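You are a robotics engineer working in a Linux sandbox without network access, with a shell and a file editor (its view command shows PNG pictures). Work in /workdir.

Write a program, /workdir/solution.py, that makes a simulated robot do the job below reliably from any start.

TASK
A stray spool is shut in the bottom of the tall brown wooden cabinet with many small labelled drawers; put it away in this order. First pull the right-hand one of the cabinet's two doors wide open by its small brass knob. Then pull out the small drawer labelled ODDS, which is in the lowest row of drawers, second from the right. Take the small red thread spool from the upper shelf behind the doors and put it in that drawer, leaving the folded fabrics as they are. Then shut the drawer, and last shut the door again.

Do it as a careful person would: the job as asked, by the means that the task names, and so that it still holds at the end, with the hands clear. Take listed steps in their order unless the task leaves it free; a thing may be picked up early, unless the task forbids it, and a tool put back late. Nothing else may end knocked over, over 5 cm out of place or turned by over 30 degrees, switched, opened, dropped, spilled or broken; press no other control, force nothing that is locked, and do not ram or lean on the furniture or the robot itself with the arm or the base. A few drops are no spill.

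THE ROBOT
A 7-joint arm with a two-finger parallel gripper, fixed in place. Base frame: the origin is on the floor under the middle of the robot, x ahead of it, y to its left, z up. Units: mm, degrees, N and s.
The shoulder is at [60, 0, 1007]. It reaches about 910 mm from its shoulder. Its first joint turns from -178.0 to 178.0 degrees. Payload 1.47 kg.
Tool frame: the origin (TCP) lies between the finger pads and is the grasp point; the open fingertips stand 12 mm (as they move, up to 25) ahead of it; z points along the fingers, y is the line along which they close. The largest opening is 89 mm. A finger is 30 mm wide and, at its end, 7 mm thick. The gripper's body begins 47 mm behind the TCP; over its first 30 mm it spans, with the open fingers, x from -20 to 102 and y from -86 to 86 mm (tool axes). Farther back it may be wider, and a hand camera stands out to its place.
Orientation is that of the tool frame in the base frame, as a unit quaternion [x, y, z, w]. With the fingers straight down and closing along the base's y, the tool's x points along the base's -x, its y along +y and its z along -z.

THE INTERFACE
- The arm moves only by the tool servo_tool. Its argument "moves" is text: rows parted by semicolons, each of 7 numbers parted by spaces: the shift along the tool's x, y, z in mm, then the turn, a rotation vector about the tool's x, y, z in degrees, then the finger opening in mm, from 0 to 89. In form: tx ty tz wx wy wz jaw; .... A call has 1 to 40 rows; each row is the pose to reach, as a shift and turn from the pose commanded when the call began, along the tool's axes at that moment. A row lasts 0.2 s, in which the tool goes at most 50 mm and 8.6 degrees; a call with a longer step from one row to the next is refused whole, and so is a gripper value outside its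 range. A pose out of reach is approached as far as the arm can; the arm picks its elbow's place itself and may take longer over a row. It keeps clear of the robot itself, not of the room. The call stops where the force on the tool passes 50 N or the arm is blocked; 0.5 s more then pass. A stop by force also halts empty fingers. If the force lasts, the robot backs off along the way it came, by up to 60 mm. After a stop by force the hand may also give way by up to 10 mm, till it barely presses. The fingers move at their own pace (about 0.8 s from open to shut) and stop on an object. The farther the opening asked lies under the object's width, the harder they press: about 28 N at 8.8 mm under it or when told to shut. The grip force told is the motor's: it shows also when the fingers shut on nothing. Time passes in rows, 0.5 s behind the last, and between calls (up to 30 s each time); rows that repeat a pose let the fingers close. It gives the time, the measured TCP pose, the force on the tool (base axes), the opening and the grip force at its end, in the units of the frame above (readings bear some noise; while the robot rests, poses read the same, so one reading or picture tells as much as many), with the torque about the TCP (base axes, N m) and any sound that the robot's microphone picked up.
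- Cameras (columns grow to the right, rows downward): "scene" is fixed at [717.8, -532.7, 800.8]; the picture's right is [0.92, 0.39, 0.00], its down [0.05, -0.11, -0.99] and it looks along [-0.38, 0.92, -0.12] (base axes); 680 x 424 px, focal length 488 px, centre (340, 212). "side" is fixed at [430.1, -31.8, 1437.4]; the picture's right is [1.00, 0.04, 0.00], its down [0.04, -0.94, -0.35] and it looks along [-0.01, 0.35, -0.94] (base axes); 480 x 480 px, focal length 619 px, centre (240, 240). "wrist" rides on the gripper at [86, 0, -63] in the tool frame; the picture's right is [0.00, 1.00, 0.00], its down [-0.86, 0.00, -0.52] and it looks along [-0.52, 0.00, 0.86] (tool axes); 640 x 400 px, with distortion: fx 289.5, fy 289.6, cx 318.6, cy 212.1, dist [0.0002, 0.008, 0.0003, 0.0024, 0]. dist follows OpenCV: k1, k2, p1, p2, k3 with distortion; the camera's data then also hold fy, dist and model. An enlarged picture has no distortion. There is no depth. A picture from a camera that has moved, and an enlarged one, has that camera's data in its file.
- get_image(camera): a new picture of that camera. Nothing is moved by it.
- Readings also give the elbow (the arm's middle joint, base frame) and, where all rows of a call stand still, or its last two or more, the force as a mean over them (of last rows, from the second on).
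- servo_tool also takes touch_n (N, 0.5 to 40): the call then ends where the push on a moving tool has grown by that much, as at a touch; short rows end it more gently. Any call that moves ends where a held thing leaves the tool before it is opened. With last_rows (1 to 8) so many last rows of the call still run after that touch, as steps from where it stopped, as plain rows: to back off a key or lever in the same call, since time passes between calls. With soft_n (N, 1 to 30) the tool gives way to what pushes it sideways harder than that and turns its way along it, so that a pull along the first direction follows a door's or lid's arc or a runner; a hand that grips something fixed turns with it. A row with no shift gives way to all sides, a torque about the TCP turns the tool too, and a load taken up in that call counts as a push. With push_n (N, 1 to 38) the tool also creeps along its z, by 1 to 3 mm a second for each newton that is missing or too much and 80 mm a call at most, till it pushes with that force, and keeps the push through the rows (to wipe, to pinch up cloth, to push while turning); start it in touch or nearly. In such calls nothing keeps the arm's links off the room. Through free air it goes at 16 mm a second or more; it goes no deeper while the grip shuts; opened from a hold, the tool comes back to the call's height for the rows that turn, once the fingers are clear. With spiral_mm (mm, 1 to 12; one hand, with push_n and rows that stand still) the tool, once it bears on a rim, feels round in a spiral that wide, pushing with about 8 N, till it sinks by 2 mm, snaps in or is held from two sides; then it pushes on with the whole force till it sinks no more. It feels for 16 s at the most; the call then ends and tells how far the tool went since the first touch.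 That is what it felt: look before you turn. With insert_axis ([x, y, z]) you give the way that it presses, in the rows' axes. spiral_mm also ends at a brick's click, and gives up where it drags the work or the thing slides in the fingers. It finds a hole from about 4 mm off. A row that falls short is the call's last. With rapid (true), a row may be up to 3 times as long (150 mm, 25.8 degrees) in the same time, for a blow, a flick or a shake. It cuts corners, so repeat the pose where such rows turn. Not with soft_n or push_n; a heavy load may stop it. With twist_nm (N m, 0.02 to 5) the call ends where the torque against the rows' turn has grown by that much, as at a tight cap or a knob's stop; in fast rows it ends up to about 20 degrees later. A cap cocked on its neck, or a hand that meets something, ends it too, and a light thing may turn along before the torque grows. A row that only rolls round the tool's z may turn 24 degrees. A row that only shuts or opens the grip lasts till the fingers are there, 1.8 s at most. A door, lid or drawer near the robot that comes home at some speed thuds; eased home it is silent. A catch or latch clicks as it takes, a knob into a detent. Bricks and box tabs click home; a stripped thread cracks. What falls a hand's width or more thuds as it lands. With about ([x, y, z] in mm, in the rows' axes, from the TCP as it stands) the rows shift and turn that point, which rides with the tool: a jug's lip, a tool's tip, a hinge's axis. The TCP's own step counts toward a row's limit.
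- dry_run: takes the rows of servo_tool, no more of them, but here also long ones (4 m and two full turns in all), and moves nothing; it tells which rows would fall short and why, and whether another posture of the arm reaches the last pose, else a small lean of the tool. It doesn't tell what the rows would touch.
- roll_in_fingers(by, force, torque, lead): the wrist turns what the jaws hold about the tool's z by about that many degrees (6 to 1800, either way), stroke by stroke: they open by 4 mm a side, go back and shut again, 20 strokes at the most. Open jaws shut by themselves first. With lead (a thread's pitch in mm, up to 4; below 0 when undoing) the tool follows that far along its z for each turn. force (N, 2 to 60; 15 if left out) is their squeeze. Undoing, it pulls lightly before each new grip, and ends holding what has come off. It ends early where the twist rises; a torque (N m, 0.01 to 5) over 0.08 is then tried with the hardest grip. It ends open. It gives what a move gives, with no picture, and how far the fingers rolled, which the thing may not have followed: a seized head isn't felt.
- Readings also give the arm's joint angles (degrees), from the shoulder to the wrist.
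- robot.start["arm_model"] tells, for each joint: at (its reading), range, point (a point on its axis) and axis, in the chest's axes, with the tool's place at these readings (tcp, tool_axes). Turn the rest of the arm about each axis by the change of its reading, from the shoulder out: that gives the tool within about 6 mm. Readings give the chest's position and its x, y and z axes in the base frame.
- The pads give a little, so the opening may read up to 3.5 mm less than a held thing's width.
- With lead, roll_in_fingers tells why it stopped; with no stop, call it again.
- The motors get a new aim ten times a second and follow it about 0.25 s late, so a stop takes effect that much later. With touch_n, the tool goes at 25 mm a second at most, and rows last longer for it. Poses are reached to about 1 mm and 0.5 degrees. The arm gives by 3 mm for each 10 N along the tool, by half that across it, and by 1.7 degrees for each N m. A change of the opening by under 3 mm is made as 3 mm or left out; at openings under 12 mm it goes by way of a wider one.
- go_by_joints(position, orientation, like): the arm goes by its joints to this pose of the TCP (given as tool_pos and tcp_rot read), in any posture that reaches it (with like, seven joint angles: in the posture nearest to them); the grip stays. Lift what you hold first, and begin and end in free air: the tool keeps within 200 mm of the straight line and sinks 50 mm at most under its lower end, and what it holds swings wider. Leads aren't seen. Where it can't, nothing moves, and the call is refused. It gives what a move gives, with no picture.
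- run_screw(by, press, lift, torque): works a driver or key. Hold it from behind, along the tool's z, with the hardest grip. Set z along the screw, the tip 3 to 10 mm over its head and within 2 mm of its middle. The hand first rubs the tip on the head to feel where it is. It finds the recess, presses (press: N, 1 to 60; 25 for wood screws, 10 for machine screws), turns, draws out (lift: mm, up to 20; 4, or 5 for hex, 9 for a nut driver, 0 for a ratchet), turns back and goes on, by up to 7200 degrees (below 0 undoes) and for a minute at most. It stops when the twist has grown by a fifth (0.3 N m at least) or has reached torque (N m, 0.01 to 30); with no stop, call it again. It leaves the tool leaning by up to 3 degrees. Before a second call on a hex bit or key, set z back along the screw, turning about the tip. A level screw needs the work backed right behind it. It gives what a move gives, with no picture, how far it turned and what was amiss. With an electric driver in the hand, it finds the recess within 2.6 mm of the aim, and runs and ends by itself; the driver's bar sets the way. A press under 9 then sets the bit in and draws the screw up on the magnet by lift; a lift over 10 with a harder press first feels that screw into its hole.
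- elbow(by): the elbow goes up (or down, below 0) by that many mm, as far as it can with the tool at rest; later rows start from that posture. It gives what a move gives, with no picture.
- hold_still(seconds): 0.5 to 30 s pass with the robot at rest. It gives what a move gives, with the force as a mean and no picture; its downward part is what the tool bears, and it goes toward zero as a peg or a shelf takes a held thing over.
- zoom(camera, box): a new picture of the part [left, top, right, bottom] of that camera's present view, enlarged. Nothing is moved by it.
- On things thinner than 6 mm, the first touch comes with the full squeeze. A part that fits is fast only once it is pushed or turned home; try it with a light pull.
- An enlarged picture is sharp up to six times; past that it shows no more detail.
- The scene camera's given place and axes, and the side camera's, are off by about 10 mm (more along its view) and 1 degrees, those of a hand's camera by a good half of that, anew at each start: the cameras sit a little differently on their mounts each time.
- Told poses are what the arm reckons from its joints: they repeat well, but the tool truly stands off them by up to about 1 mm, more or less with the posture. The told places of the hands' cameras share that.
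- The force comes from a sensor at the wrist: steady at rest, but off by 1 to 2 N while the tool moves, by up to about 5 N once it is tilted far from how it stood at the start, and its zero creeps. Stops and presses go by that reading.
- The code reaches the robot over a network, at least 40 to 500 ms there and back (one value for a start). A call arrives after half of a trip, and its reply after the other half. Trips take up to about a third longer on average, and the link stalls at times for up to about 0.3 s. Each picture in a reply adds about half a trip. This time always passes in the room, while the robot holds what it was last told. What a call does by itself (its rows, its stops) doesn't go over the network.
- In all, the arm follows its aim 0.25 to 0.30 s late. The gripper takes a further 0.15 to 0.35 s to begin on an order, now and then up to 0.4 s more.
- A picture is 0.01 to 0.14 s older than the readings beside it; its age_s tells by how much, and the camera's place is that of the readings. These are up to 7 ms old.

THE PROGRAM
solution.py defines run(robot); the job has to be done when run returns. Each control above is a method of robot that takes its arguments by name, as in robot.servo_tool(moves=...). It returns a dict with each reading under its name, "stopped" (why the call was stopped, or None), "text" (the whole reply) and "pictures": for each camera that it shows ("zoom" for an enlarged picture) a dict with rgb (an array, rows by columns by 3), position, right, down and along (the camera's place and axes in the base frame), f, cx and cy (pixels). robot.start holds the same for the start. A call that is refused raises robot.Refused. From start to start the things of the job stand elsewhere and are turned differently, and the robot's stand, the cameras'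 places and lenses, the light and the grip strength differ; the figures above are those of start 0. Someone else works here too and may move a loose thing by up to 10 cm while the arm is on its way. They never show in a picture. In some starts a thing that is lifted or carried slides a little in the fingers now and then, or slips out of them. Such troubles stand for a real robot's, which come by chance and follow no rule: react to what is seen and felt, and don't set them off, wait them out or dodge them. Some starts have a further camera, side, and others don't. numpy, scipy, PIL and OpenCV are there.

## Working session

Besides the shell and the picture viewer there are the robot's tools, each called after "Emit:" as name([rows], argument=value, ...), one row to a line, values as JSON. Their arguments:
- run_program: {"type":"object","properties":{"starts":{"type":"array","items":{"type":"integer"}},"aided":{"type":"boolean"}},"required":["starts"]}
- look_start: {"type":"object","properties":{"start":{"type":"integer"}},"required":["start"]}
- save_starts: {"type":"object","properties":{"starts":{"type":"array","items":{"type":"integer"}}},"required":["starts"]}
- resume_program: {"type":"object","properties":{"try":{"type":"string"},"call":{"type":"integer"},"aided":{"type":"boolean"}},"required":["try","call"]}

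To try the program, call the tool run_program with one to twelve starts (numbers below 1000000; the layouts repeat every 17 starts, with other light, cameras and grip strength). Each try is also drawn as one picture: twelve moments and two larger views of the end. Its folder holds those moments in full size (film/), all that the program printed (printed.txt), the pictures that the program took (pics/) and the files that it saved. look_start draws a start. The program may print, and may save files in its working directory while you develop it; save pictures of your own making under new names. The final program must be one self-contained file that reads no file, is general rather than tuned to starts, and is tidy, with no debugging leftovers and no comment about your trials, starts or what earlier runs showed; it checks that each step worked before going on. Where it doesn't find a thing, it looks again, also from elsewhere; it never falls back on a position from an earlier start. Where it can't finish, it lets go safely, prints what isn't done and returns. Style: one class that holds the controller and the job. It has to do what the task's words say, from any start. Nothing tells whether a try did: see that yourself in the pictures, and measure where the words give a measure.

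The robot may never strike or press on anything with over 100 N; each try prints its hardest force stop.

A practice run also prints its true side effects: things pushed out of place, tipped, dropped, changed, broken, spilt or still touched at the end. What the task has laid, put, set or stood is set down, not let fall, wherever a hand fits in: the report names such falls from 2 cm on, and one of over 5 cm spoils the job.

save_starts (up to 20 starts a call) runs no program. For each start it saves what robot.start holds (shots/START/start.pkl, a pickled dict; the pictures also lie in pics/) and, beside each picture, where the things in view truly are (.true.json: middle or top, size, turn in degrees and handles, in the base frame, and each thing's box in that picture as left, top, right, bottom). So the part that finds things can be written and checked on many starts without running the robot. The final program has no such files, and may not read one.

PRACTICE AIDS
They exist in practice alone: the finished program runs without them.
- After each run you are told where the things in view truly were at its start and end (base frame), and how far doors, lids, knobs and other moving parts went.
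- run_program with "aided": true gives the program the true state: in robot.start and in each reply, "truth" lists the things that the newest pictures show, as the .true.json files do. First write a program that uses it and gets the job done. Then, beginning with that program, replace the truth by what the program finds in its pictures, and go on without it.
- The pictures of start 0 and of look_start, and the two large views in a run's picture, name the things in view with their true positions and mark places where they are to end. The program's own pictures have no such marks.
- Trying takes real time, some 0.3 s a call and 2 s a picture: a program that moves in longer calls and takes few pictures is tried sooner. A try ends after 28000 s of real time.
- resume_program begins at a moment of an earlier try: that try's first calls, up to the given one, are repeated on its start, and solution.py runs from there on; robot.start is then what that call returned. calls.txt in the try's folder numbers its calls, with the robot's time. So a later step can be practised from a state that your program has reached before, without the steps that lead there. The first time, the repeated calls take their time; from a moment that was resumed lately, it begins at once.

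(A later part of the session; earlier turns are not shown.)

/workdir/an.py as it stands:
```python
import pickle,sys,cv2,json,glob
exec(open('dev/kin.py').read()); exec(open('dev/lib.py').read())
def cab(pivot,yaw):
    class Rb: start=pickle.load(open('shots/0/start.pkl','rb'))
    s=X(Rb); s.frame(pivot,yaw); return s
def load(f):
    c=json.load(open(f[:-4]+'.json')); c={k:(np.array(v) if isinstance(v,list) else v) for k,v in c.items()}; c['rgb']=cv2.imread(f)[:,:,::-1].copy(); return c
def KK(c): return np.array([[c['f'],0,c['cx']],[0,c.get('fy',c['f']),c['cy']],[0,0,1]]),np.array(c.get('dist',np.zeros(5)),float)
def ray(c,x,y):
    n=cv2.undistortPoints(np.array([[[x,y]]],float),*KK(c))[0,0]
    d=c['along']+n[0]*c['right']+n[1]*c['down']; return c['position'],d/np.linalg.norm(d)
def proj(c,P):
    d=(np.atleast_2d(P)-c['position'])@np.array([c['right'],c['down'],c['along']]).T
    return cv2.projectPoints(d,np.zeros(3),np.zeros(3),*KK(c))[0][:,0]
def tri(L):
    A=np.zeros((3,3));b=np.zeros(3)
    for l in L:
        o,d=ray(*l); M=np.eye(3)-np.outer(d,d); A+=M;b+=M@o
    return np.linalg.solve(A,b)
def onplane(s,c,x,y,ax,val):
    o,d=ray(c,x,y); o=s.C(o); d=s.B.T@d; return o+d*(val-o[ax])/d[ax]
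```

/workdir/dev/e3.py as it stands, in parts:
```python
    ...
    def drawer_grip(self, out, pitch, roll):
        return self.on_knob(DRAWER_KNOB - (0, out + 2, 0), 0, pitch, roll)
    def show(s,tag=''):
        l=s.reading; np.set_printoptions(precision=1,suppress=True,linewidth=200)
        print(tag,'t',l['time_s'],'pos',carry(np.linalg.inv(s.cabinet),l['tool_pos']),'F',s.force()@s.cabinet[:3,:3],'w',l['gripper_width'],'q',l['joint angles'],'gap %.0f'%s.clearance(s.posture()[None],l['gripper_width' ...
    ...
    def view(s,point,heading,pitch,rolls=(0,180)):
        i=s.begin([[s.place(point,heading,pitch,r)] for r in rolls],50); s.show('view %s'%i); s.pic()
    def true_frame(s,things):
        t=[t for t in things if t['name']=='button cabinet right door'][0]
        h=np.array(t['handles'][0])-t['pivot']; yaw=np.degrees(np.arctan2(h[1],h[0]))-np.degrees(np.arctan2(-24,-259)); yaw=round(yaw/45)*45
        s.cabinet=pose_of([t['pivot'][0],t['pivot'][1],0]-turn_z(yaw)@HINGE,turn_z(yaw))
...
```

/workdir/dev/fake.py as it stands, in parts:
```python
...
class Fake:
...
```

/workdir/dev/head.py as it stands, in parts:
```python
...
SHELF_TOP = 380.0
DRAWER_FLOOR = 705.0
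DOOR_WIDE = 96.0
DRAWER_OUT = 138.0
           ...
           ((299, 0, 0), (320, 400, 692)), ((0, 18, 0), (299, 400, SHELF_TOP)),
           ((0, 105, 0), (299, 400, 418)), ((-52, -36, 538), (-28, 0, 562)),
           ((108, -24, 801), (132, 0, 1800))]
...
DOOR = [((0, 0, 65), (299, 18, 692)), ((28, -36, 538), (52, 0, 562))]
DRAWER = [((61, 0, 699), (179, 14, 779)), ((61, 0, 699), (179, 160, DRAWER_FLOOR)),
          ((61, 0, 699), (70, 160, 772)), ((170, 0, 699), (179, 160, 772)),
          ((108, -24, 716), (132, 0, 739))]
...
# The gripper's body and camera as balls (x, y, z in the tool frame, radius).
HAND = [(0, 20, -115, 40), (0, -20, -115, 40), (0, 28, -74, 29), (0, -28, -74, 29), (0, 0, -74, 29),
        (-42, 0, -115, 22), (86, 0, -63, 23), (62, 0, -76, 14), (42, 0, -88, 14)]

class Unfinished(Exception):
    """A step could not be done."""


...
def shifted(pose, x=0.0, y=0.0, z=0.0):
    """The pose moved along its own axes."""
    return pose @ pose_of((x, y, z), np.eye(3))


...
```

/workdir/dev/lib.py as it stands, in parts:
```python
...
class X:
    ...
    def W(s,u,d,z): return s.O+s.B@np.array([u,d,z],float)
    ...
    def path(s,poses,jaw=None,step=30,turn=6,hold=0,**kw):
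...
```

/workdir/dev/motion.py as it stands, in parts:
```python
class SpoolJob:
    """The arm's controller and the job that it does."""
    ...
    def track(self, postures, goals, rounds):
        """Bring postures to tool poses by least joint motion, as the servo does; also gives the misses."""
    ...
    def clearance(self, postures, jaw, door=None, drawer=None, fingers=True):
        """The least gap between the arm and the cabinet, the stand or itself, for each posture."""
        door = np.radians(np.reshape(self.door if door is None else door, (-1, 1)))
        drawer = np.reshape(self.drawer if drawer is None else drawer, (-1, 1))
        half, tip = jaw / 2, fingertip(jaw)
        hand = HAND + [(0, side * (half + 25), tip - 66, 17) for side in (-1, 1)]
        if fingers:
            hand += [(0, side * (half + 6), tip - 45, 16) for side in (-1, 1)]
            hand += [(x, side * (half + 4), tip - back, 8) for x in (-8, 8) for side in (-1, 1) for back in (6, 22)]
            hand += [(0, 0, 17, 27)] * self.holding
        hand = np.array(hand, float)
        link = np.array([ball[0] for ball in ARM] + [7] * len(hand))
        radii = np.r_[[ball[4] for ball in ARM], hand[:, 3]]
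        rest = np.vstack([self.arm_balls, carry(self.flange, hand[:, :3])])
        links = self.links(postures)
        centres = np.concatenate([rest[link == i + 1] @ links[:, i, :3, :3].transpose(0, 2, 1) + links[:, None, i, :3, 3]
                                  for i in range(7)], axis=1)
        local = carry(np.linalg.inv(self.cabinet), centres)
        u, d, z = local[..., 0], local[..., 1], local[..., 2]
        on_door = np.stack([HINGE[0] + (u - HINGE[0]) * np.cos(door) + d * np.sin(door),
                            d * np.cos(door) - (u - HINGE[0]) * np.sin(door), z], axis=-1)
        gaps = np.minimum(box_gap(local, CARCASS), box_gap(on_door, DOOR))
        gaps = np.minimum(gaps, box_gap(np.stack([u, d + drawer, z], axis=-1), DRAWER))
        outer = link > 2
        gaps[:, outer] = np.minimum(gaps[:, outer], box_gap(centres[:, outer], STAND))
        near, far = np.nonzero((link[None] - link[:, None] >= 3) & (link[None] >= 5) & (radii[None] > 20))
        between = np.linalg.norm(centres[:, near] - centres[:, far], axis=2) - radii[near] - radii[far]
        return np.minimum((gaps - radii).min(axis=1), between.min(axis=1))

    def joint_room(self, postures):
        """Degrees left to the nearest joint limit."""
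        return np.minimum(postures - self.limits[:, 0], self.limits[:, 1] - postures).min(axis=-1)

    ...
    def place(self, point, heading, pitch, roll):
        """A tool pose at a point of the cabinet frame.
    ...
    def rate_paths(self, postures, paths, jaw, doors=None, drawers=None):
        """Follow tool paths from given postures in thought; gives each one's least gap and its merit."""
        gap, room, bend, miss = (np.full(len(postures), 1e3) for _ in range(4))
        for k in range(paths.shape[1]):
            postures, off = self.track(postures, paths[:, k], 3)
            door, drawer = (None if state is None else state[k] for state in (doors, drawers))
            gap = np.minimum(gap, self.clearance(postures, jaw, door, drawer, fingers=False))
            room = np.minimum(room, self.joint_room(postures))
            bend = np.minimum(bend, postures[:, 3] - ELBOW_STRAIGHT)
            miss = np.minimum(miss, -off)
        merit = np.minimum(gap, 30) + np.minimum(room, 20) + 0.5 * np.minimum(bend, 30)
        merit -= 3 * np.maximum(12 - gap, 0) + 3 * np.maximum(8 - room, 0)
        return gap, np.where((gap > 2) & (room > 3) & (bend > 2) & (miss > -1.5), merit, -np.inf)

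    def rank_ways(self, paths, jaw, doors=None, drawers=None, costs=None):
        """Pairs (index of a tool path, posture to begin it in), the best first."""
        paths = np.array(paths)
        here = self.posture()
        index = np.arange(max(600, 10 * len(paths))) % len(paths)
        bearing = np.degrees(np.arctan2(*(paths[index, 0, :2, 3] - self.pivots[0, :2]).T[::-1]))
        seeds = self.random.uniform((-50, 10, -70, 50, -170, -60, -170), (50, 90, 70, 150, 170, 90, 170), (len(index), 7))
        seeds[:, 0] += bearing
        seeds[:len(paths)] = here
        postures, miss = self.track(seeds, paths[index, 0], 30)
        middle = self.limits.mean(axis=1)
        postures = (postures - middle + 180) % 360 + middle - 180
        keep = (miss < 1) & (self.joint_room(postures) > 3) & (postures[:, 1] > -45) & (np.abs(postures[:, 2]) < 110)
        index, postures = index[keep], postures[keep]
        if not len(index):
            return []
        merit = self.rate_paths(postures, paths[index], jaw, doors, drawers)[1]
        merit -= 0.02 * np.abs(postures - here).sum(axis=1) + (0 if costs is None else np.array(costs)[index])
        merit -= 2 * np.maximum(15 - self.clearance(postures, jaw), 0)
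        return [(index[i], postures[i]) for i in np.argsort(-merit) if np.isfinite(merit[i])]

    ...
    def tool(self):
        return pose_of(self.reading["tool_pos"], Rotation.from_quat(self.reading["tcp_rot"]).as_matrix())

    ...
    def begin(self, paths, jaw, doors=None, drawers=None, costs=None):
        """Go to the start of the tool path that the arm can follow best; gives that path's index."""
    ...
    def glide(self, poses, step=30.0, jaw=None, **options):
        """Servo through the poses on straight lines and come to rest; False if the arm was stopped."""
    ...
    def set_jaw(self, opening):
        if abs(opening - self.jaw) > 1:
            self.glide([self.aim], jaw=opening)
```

View /workdir/v.png

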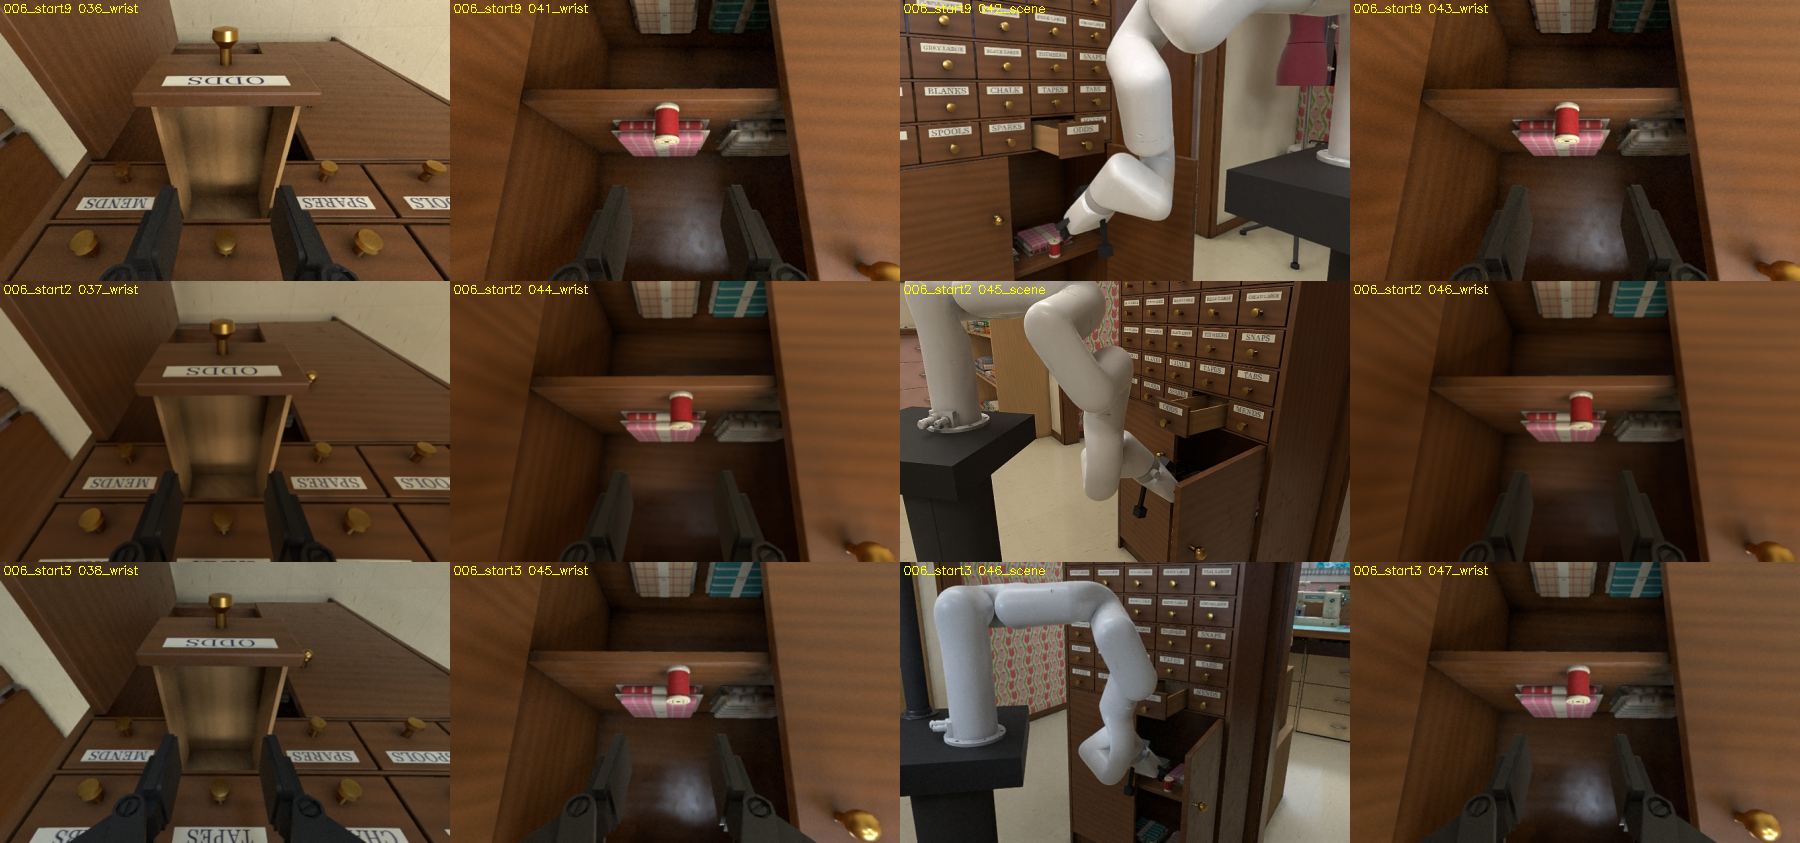

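```bash
cd /workdir
cat > t.py <<'E'
exec(open('an.py').read())
s=cab((666,51),0)
fs=sorted(glob.glob('runs/006_start9/pics/*_wrist.png')); print(fs[-5:])
a,b=load(fs[-4]),load(fs[-3])
def box(im,c,lo,hi,col):
    import itertools
    V=list(itertools.product(*zip(lo,hi)))
    for i,p in enumerate(V):
        for q in V[i+1:]:
            if sum(x!=y for x,y in zip(p,q))==1:
                u=proj(c,[s.W(*(np.array(p)+t*(np.array(q)-p))) for t in np.linspace(0,1,10)])*1.5+.25
                cv2.polylines(im,[(u*16).astype(np.int32)],False,col,1,cv2.LINE_AA,4)
ims=[]
for c in (a,b):
    im=cv2.resize(c['rgb'][:,:,::-1],None,fx=1.5,fy=1.5)
    box(im,c,(62,-138,700),(178,-126,778),(0,255,0)); box(im,c,(78,-126,709),(162,38,762),(255,255,0)); ims.append(im[:,100:860])
cv2.imwrite('v.png',np.hstack(ims))
E
python3 t.py
```

```text
['runs/006_start9/pics/023_wrist.png', 'runs/006_start9/pics/032_wrist.png', 'runs/006_start9/pics/036_wrist.png', 'runs/006_start9/pics/041_wrist.png', 'runs/006_start9/pics/043_wrist.png']
```

View /workdir/v.png

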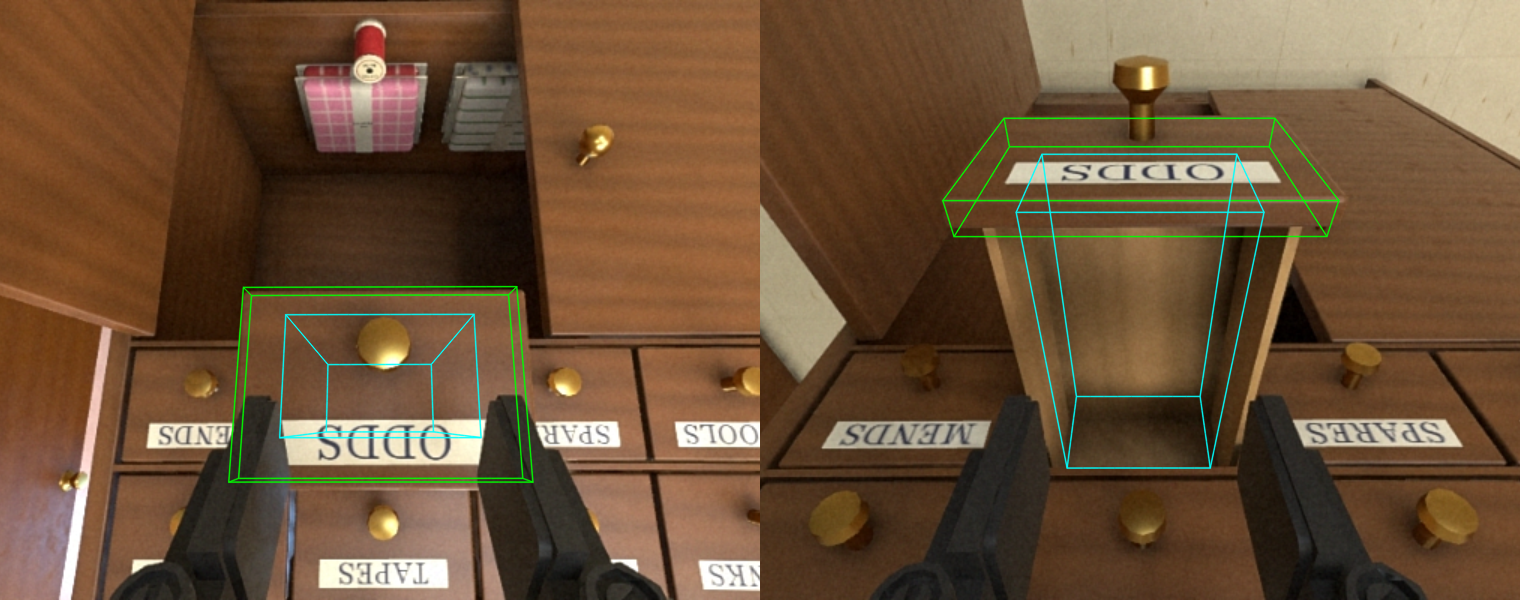

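```bash
cd /workdir; python3 - <<'E'
s=open('dev/head.py').read()
s=s.replace("DRAWER_FLOOR = 705.0","DRAWER_FLOOR = 709.0").replace("((0, 105, 0), (299, 400, 418))","((50, 74, 0), (215, 400, 414))")
s=s.replace("(179, 14, 779)","(179, 11, 779)").replace("(70, 160, 772)","(72, 160, 768)").replace("((170, 0, 699), (179, 160, 772))","((168, 0, 699), (179, 160, 768))")
open('dev/head.py','w').write(s)
E
cat dev/head.py dev/motion.py dev/e3.py > solution.py
cat > t.py <<'E'
import sys,time; sys.path.insert(0,'dev')
import solution as M
from solution import *
from fake import Fake
np.set_printoptions(precision=0,suppress=True,linewidth=200)
for n,sp in ((9,(130,40)),(0,(114,59)),(3,(111,41))):
    f=Fake(n,M); s=SpoolJob(f); s.true_frame(f.start['truth']); s.door=96; s.drawer=138
    print('==',n)
    for roll in (180,0):
      for pitch in (25,35,45,55,65):
        H=list(range(-45,46,15))
        P=[[shifted(s.place((*sp,407),h,pitch,roll),z=10-24.7-b) for b in (60,30,0)] for h in H]
        w=s.rank_ways(P,50); out='%3d %2d '%(roll,pitch)
        if w:
            i,q=w[0]; g,m=s.rate_paths(q[None],np.array(P)[[i]],50); qe=s.track(q[None],np.array(P)[[i],-1],20)[0][0]
            out+='pick h %3d gap %2.0f q4 %2.0f room %2.0f'%(H[i],g[0],qe[3],s.joint_room(qe))
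        else: out+=' '*31
        for dp in (0,12):
            C=list(product(range(-90,91,30),(105,120,135),(-100,-85,-70,-55)))
            P=[[shifted(s.place((u,d,736+z),h,pitch+dp,roll),z=10-24.7) for z in (90,60,30,0)] for h,u,d in C]
            w=s.rank_ways(P,44); best=None
            if w:
                I=np.array([i for i,q in w]); Q=np.array([q for i,q in w]); g,m=s.rate_paths(Q,np.array(P)[I],44)
                gf=s.clearance(s.track(Q,np.array(P)[I,-1],20)[0],44); k=np.argmax(np.minimum(g,gf+4))
                out+=' | place %-16s gap %2.0f fing %2.0f'%(C[I[k]],g[k],gf[k])
            else: out+=' | -'
        print(out)
E
OMP_NUM_THREADS=1 python3 t.py
```

```text
== 9
180 25 pick h  15 gap 31 q4 45 room  8 | - | -
180 35 pick h  15 gap 12 q4 36 room  5 | - | -
180 45                                 | - | -
180 55 pick h  30 gap  3 q4 45 room  7 | - | place (-60, 120, -55)  gap  4 fing  4
180 65                                 | place (-60, 120, -55)  gap  3 fing  3 | place (0, 120, -85)    gap  7 fing  4
  0 25 pick h  15 gap 33 q4 44 room  6 | - | -
  0 35 pick h  15 gap 16 q4 35 room  3 | - | -
  0 45                                 | - | -
  0 55                                 | - | place (-60, 120, -55)  gap  4 fing  4
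  0 65                                 | place (-60, 120, -55)  gap  3 fing  3 | -
== 0
180 25 pick h   0 gap 28 q4 35 room  3 | - | -
180 35                                 | - | -
180 45                                 | - | -
180 55                                 | - | place (60, 120, -55)   gap  4 fing  4
180 65                                 | place (60, 120, -55)   gap  3 fing  3 | place (0, 120, -70)    gap  7 fing  4
  0 25 pick h   0 gap 28 q4 35 room  3 | - | -
  0 35                                 | - | -
  0 45                                 | - | -
  0 55                                 | - | place (60, 120, -55)   gap  4 fing  4
  0 65                                 | place (60, 120, -55)   gap  3 fing  3 | -
== 3
180 25 pick h -15 gap 31 q4 65 room 13 | - | -
180 35 pick h -15 gap 30 q4 62 room  9 | - | -
180 45 pick h -15 gap 28 q4 60 room  8 | - | -
180 55 pick h -30 gap  2 q4 66 room 14 | - | place (60, 120, -55)   gap  4 fing  4
180 65                                 | place (60, 120, -55)   gap  3 fing  3 | place (0, 120, -70)    gap  7 fing  4
  0 25 pick h -15 gap 31 q4 65 room 12 | - | -
  0 35 pick h -15 gap 30 q4 62 room  9 | - | -
  0 45 pick h -15 gap 28 q4 60 room  9 | - | -
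  0 55 pick h -30 gap  2 q4 63 room 15 | - | place (-60, 120, -55)  gap  4 fing  4
  0 65                                 | place (-60, 120, -55)  gap  3 fing  3 | -
```

```bash
cd /workdir; cat > dev/e4.py <<'E'
def run(robot):
    s=SpoolJob(robot); t=robot.start['truth']; s.true_frame(t['things'] if isinstance(t,dict) else t)
    G=(45,180); A=np.r_[0,np.linspace(0,DRAWER_OUT,5),DRAWER_OUT]
    P=[[shifted(s.drawer_grip(a,*G),z=-50*(k in (0,len(A)-1))) for k,a in enumerate(A)]]
    s.begin(P,50,drawers=A); P=P[0]
    s.glide([P[1]],15); s.set_jaw(0); s.glide([P[-2]],15); s.drawer=DRAWER_OUT; s.set_jaw(50); s.glide([P[-1]])
    s.view((-20,-150,760),-70,35); s.view((260,-150,780),70,35); s.view((60,-130,830),-50,55)
    c=robot.start['pictures']['scene']
    for head in (0,90):
        T=s.place((100,-300,830),0,90,0); a=np.degrees(np.arctan2(*(T[:2,3]-c['position'][:2])[::-1]))
        T=s.place((100,-300,830),a+head,90,180)
        s.begin([[T]],50)
        d=T[:3,3]+(0,0,55)-c['position']; x,y=[c[k]+c['f']*(d@c[v])/(d@c['along']) for k,v in (('cx','right'),('cy','down'))]
        for w in (30,44):
            s.set_jaw(w); s.show(); robot.zoom(camera='scene',box=[int(x-80),int(y-80),int(x+80),int(y+80)])
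            print(s.tool().tolist(),file=open('T.txt','a'))
E
(cat dev/head.py dev/motion.py; sed '/^def run/,$d' dev/e3.py; cat dev/e4.py) > solution.py
```

```text
(no output)
```

Emit:
run_program(starts=[9], aided=true)

```text
start 9: the program ran to its end; ended at 42 s after 28 calls; force stops 0; side effects: none; picture: runs/007_start9/film.png
truly, at the start (base frame, mm): button cabinet right door middle [674.0, 200.0, 381.0], turned to 0.0 degrees (shut 0.0, open 100.0); odds drawer middle [744.0, 230.0, 728.0], slid to 0.0 (shut 0.0, open 144.0)
truly, at the end (base frame, mm): button cabinet right door middle [674.0, 200.0, 381.0], turned to 0.0 degrees (shut 0.0, open 100.0); odds drawer middle [607.0, 230.0, 728.0], slid to 137.6 (shut 0.0, open 144.0); inside of the odds drawer top [631.0, 230.0, 709.0], turned -90.0 degrees; tapes drawer middle [744.0, 230.0, 813.0], slid to 0.0 (shut 0.0, open 144.0); thimbles drawer middle [744.0, 230.0, 898.0], slid to 0.0 (shut 0.0, open 144.0); chalk drawer middle [744.0, 350.0, 813.0], slid to 0.0 (shut 0.0, open 144.0); black large button drawer middle [744.0, 350.0, 898.0], slid to 0.0 (shut 0.0, open 144.0); tabs drawer middle [744.0, 110.0, 813.0], slid to 0.0 (shut 0.0, open 144.0); spares drawer middle [744.0, 350.0, 728.0], slid to 0.0 (shut 0.0, open 144.0); beige large button drawer middle [744.0, 230.0, 983.0], slid to 0.0 (shut 0.0, open 144.0); snaps drawer middle [744.0, 110.0, 898.0], slid to 0.0 (shut 0.0, open 144.0); mends drawer middle [744.0, 110.0, 728.0], slid to 0.0 (shut 0.0, open 144.0); brown large button drawer middle [744.0, 350.0, 983.0], slid to 0.0 (shut 0.0, open 144.0); cream large button drawer middle [744.0, 110.0, 983.0], slid to 0.0 (shut 0.0, open 144.0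); blanks drawer middle [744.0, 470.0, 813.0], slid to 0.0 (shut 0.0, open 144.0); grey large button drawer middle [744.0, 470.0, 898.0], slid to 0.0 (shut 0.0, open 144.0)
truly, parts that move: button cabinet right door turns from 0 (shut) to 100 (open) degrees: 0 at the start, 0 to 0 on the way, 0 at the end; odds drawer slides from 0 (shut) to 144 (open) mm: 0 at the start, 0 to 137.6 on the way, 137.6 at the end; tapes drawer slides from 0 (shut) to 144 (open) mm: 0 at the start, 0 to 0 on the way, 0 at the end; thimbles drawer slides from 0 (shut) to 144 (open) mm: 0 at the start, 0 to 0 on the way, 0 at the end; tabs drawer slides from 0 (shut) to 144 (open) mm: 0 at the start, 0 to 0 on the way, 0 at the end; chalk drawer slides from 0 (shut) to 144 (open) mm: 0 at the start, 0 to 0 on the way, 0 at the end; mends drawer slides from 0 (shut) to 144 (open) mm: 0 at the start, 0 to 0 on the way, 0 at the end; spares drawer slides from 0 (shut) to 144 (open) mm: 0 at the start, 0 to 0 on the way, 0 at the end
```

```bash
cd /workdir; cat > t.py <<'E'
exec(open('an.py').read())
s=cab((666,51),0)
fs=sorted(glob.glob('runs/007_start9/pics/*_zoom.png')); Ts=[np.array(eval(l)) for l in open('runs/007_start9/T.txt')]
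ims=[]
for k,(f,T) in enumerate(zip(fs,Ts)):
    if k==2: continue
    c=load(f); A,B=np.meshgrid(np.arange(-110,110,.5),np.arange(-170,50,.5))
    P=T[:3,3]+A[...,None]*T[:3,1 if k<2 else 0]+B[...,None]*T[:3,2]
    px=proj(c,P.reshape(-1,3)).reshape(*A.shape,2).astype(np.float32)
    im=cv2.remap(c['rgb'],px[...,0],px[...,1],cv2.INTER_CUBIC)[:,:,::-1]; im=(255*(im/255.)**.55).astype(np.uint8)
    for a in range(-100,101,20):
        for b in range(-160,41,20): cv2.circle(im,((a+110)*2,(b+170)*2),1,(0,0,255) if a and b else (0,255,0),-1)
    ims.append(im)
top=np.hstack(ims); ims=[]
for f,u in zip(sorted(glob.glob('runs/007_start9/pics/*_wrist.png'))[1:],(66,174,66)):
    c=load(f); A,B=np.meshgrid(np.arange(-180,40,.5),np.arange(820,680,-.5))
    P=s.O+np.stack([A*0+u,A,B],-1)@s.B.T
    px=proj(c,P.reshape(-1,3)).reshape(*A.shape,2).astype(np.float32)
    im=cv2.remap(c['rgb'],px[...,0],px[...,1],cv2.INTER_CUBIC)[:,:,::-1].copy()
    for a in range(-180,41,20):
        for b in range(700,801,20): cv2.circle(im,((a+180)*2,(820-b)*2),1,(0,0,255) if a and b!=760 else (0,255,0),-1)
    ims.append(im)
cv2.imwrite('v.png',np.vstack([top,np.hstack(ims)]))
E
python3 t.py
```

```text
(no output)
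```

View /workdir/v.png

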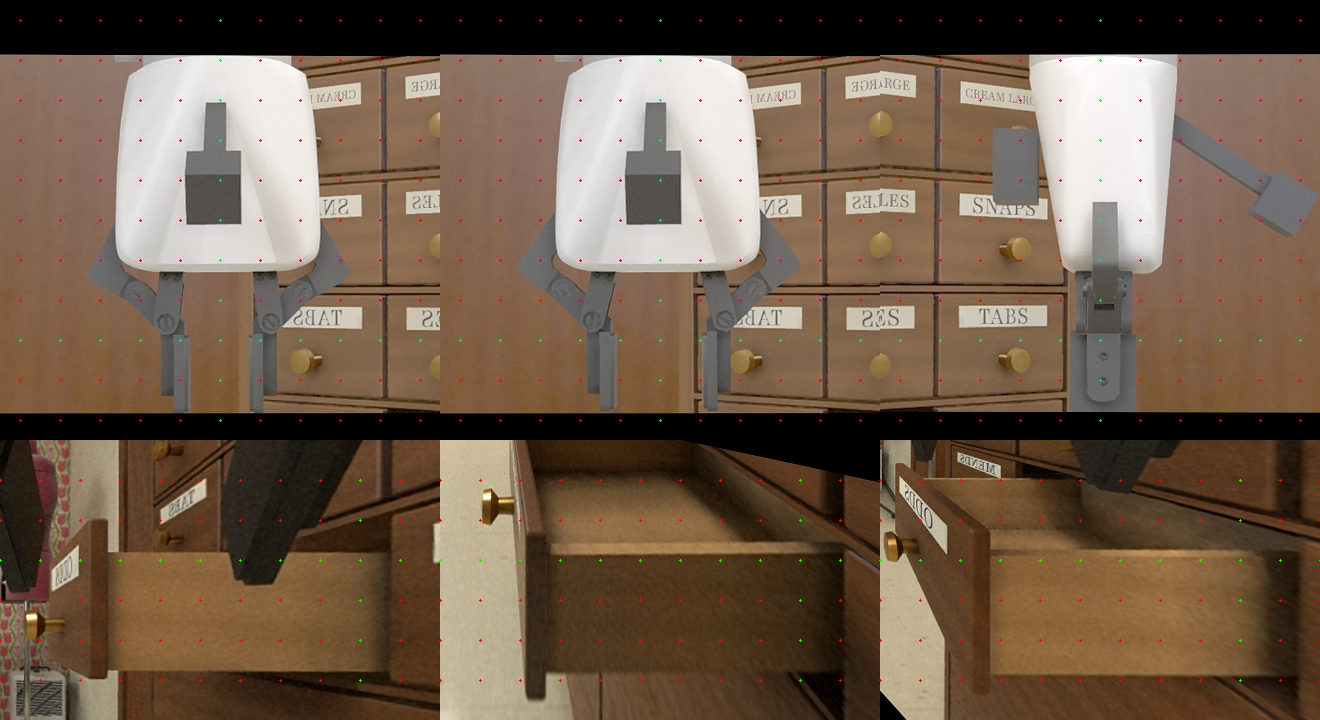

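```bash
cd /workdir; python3 - <<'E'
s=open('dev/head.py').read()
s=s.replace("160, 768)","160, 764)")
a=s.index("HAND = ["); b=s.index("class Unfinished")
s=s[:a]+"""HAND = [(0, 14, -122, 38), (0, -14, -122, 38), (0, 24, -88, 30), (0, -24, -88, 30),
        (-38, 0, -106, 21), (-38, 0, -92, 21), (91, 0, -73, 23), (68, 0, -95, 10), (50, 0, -108, 10)]
HAND += [(x, y, -59, 14) for x in (-11, 11) for y in (-37, -12, 12, 37)]


"""+s[b:]
open('dev/head.py','w').write(s)
s=open('dev/motion.py').read()
a=s.index("        hand = HAND + "); b=s.index("            hand += [(0, 0, 17, 27)]")
s=s[:a]+"""        hand = HAND + [(0, side * (half + out), tip - back, 11) for side in (-1, 1) for out, back in ((39, 72), (23, 59))]
        if fingers:
            hand += [(0, side * (half + 8), tip - 46, 13) for side in (-1, 1)]
            hand += [(x, side * (half + 5), tip - back, 8) for x in (-8, 8) for side in (-1, 1) for back in (7, 25)]
"""+s[b:]
s=s.replace("(room > 3)","(room > 0.5)").replace("self.joint_room(postures) > 3)","self.joint_room(postures) > 0.5)")
open('dev/motion.py','w').write(s)
E
cat dev/head.py dev/motion.py dev/e3.py > solution.py
cat > t.py <<'E'
import sys,time; sys.path.insert(0,'dev')
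import solution as M
from solution import *
from fake import Fake
np.set_printoptions(precision=0,suppress=True,linewidth=200)
for n,sp in ((9,(130,40)),(0,(114,59))):
    f=Fake(n,M); s=SpoolJob(f); s.true_frame(f.start['truth']); s.door=96; s.drawer=138
    print('==',n)
    for roll in (180,0):
      for pitch in (25,35,40,45,50,55,60,65,75):
        H=list(range(-45,46,15))
        P=[[shifted(s.place((*sp,410),h,pitch,roll),z=10-24.7-b) for b in (60,30,0)] for h in H]
        w=s.rank_ways(P,50); out='%3d %2d '%(roll,pitch)
        if w:
            i,q=w[0]; g,m=s.rate_paths(q[None],np.array(P)[[i]],50); qe=s.track(q[None],np.array(P)[[i],-1],20)[0][0]
            out+='pick h %3d gap %2.0f q4 %2.0f room %2.0f q5 %4.0f'%(H[i],g[0],qe[3],s.joint_room(qe),qe[4])
        else: out+=' '*39
        if pitch>=45:
            C=list(product(range(-90,91,30),(110,120,130),(-100,-85,-70,-55,-40)))
            P=[[shifted(s.place((u,d,739+z),h,pitch,roll),z=10-24.7) for z in (90,60,30,0)] for h,u,d in C]
            w=s.rank_ways(P,40); best=None
            if w:
                I=np.array([i for i,q in w]); Q=np.array([q for i,q in w]); g,m=s.rate_paths(Q,np.array(P)[I],40)
                gf=s.clearance(s.track(Q,np.array(P)[I,-1],20)[0],40); k=np.argmax(np.minimum(g,gf+4))
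                out+=' | place %-16s gap %2.0f fing %2.0f'%(C[I[k]],g[k],gf[k])
            else: out+=' | -'
        print(out)
E
OMP_NUM_THREADS=1 python3 t.py
```

```text
== 9
180 25 pick h  15 gap 28 q4 47 room  9 q5 -165
180 35 pick h  15 gap 21 q4 36 room  3 q5 -155
180 40                                        
180 45                                         | -
180 50 pick h  30 gap 10 q4 45 room  4 q5   16 | -
180 55                                         | place (0, 120, -55)    gap  4 fing  4
180 60                                         | place (0, 120, -55)    gap  8 fing  8
180 65                                         | place (0, 120, -70)    gap 10 fing  9
180 75                                         | place (0, 120, -85)    gap 13 fing 10
  0 25 pick h  15 gap 31 q4 45 room  7 q5 -157
  0 35 pick h  15 gap 12 q4 38 room  6 q5 -158
  0 40                                        
  0 45                                         | -
  0 50 pick h  30 gap 11 q4 45 room  4 q5   17 | -
  0 55                                         | -
  0 60                                         | place (60, 110, -55)   gap  4 fing  4
  0 65                                         | place (-60, 120, -55)  gap  6 fing  6
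  0 75                                         | place (60, 120, -70)   gap  5 fing  5
== 0
180 25 pick h   0 gap 22 q4 38 room  5 q5  168
180 35 pick h  15 gap  8 q4 34 room  3 q5  149
180 40                                        
180 45                                         | -
180 50                                         | -
180 55                                         | place (0, 120, -55)    gap  4 fing  4
180 60                                         | place (0, 120, -55)    gap  8 fing  8
180 65                                         | place (0, 120, -70)    gap 10 fing  9
180 75                                         | place (0, 120, -85)    gap 13 fing 10
  0 25 pick h   0 gap 20 q4 38 room  5 q5  167
  0 35 pick h  15 gap 14 q4 35 room  1 q5  157
  0 40                                        
  0 45                                         | -
  0 50                                         | -
  0 55                                         | -
  0 60                                         | place (60, 110, -55)   gap  4 fing  4
  0 65                                         | place (60, 120, -55)   gap  6 fing  6
  0 75                                         | place (60, 120, -70)   gap  5 fing  5
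```

Emit:
save_starts(starts=[17,18,19,20,21,22,23,24,25,26,27,28,29,30,31,32,33,35,40,43])

```text
shots/17: start.pkl, pics/000_scene.true.json, pics/000_wrist.true.json, pics/000_side.true.json
shots/18: start.pkl, pics/000_scene.true.json, pics/000_wrist.true.json, pics/000_side.true.json
shots/19: start.pkl, pics/000_scene.true.json, pics/000_wrist.true.json, pics/000_side.true.json
shots/20: start.pkl, pics/000_scene.true.json, pics/000_wrist.true.json, pics/000_side.true.json
shots/21: start.pkl, pics/000_scene.true.json, pics/000_wrist.true.json, pics/000_side.true.json
shots/22: start.pkl, pics/000_scene.true.json, pics/000_wrist.true.json, pics/000_side.true.json
shots/23: start.pkl, pics/000_scene.true.json, pics/000_wrist.true.json, pics/000_side.true.json
shots/24: start.pkl, pics/000_scene.true.json, pics/000_wrist.true.json, pics/000_side.true.json
shots/25: start.pkl, pics/000_scene.true.json, pics/000_wrist.true.json, pics/000_side.true.json
shots/26: start.pkl, pics/000_scene.true.json, pics/000_wrist.true.json, pics/000_side.true.json
shots/27: start.pkl, pics/000_scene.true.json, pics/000_wrist.true.json, pics/000_side.true.json
shots/28: start.pkl, pics/000_scene.true.json, pics/000_wrist.true.json, pics/000_side.true.json
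shots/29: start.pkl, pics/000_scene.true.json, pics/000_wrist.true.json, pics/000_side.true.json
shots/30: start.pkl, pics/000_scene.true.json, pics/000_wrist.true.json, pics/000_side.true.json
shots/31: start.pkl, pics/000_scene.true.json, pics/000_wrist.true.json, pics/000_side.true.json
shots/32: start.pkl, pics/000_scene.true.json, pics/000_wrist.true.json, pics/000_side.true.json
shots/33: start.pkl, pics/000_scene.true.json, pics/000_wrist.true.json, pics/000_side.true.json
shots/35: start.pkl, pics/000_scene.true.json, pics/000_wrist.true.json, pics/000_side.true.json
shots/40: start.pkl, pics/000_scene.true.json, pics/000_wrist.true.json, pics/000_side.true.json
shots/43: start.pkl, pics/000_scene.true.json, pics/000_wrist.true.json, pics/000_side.true.json
```

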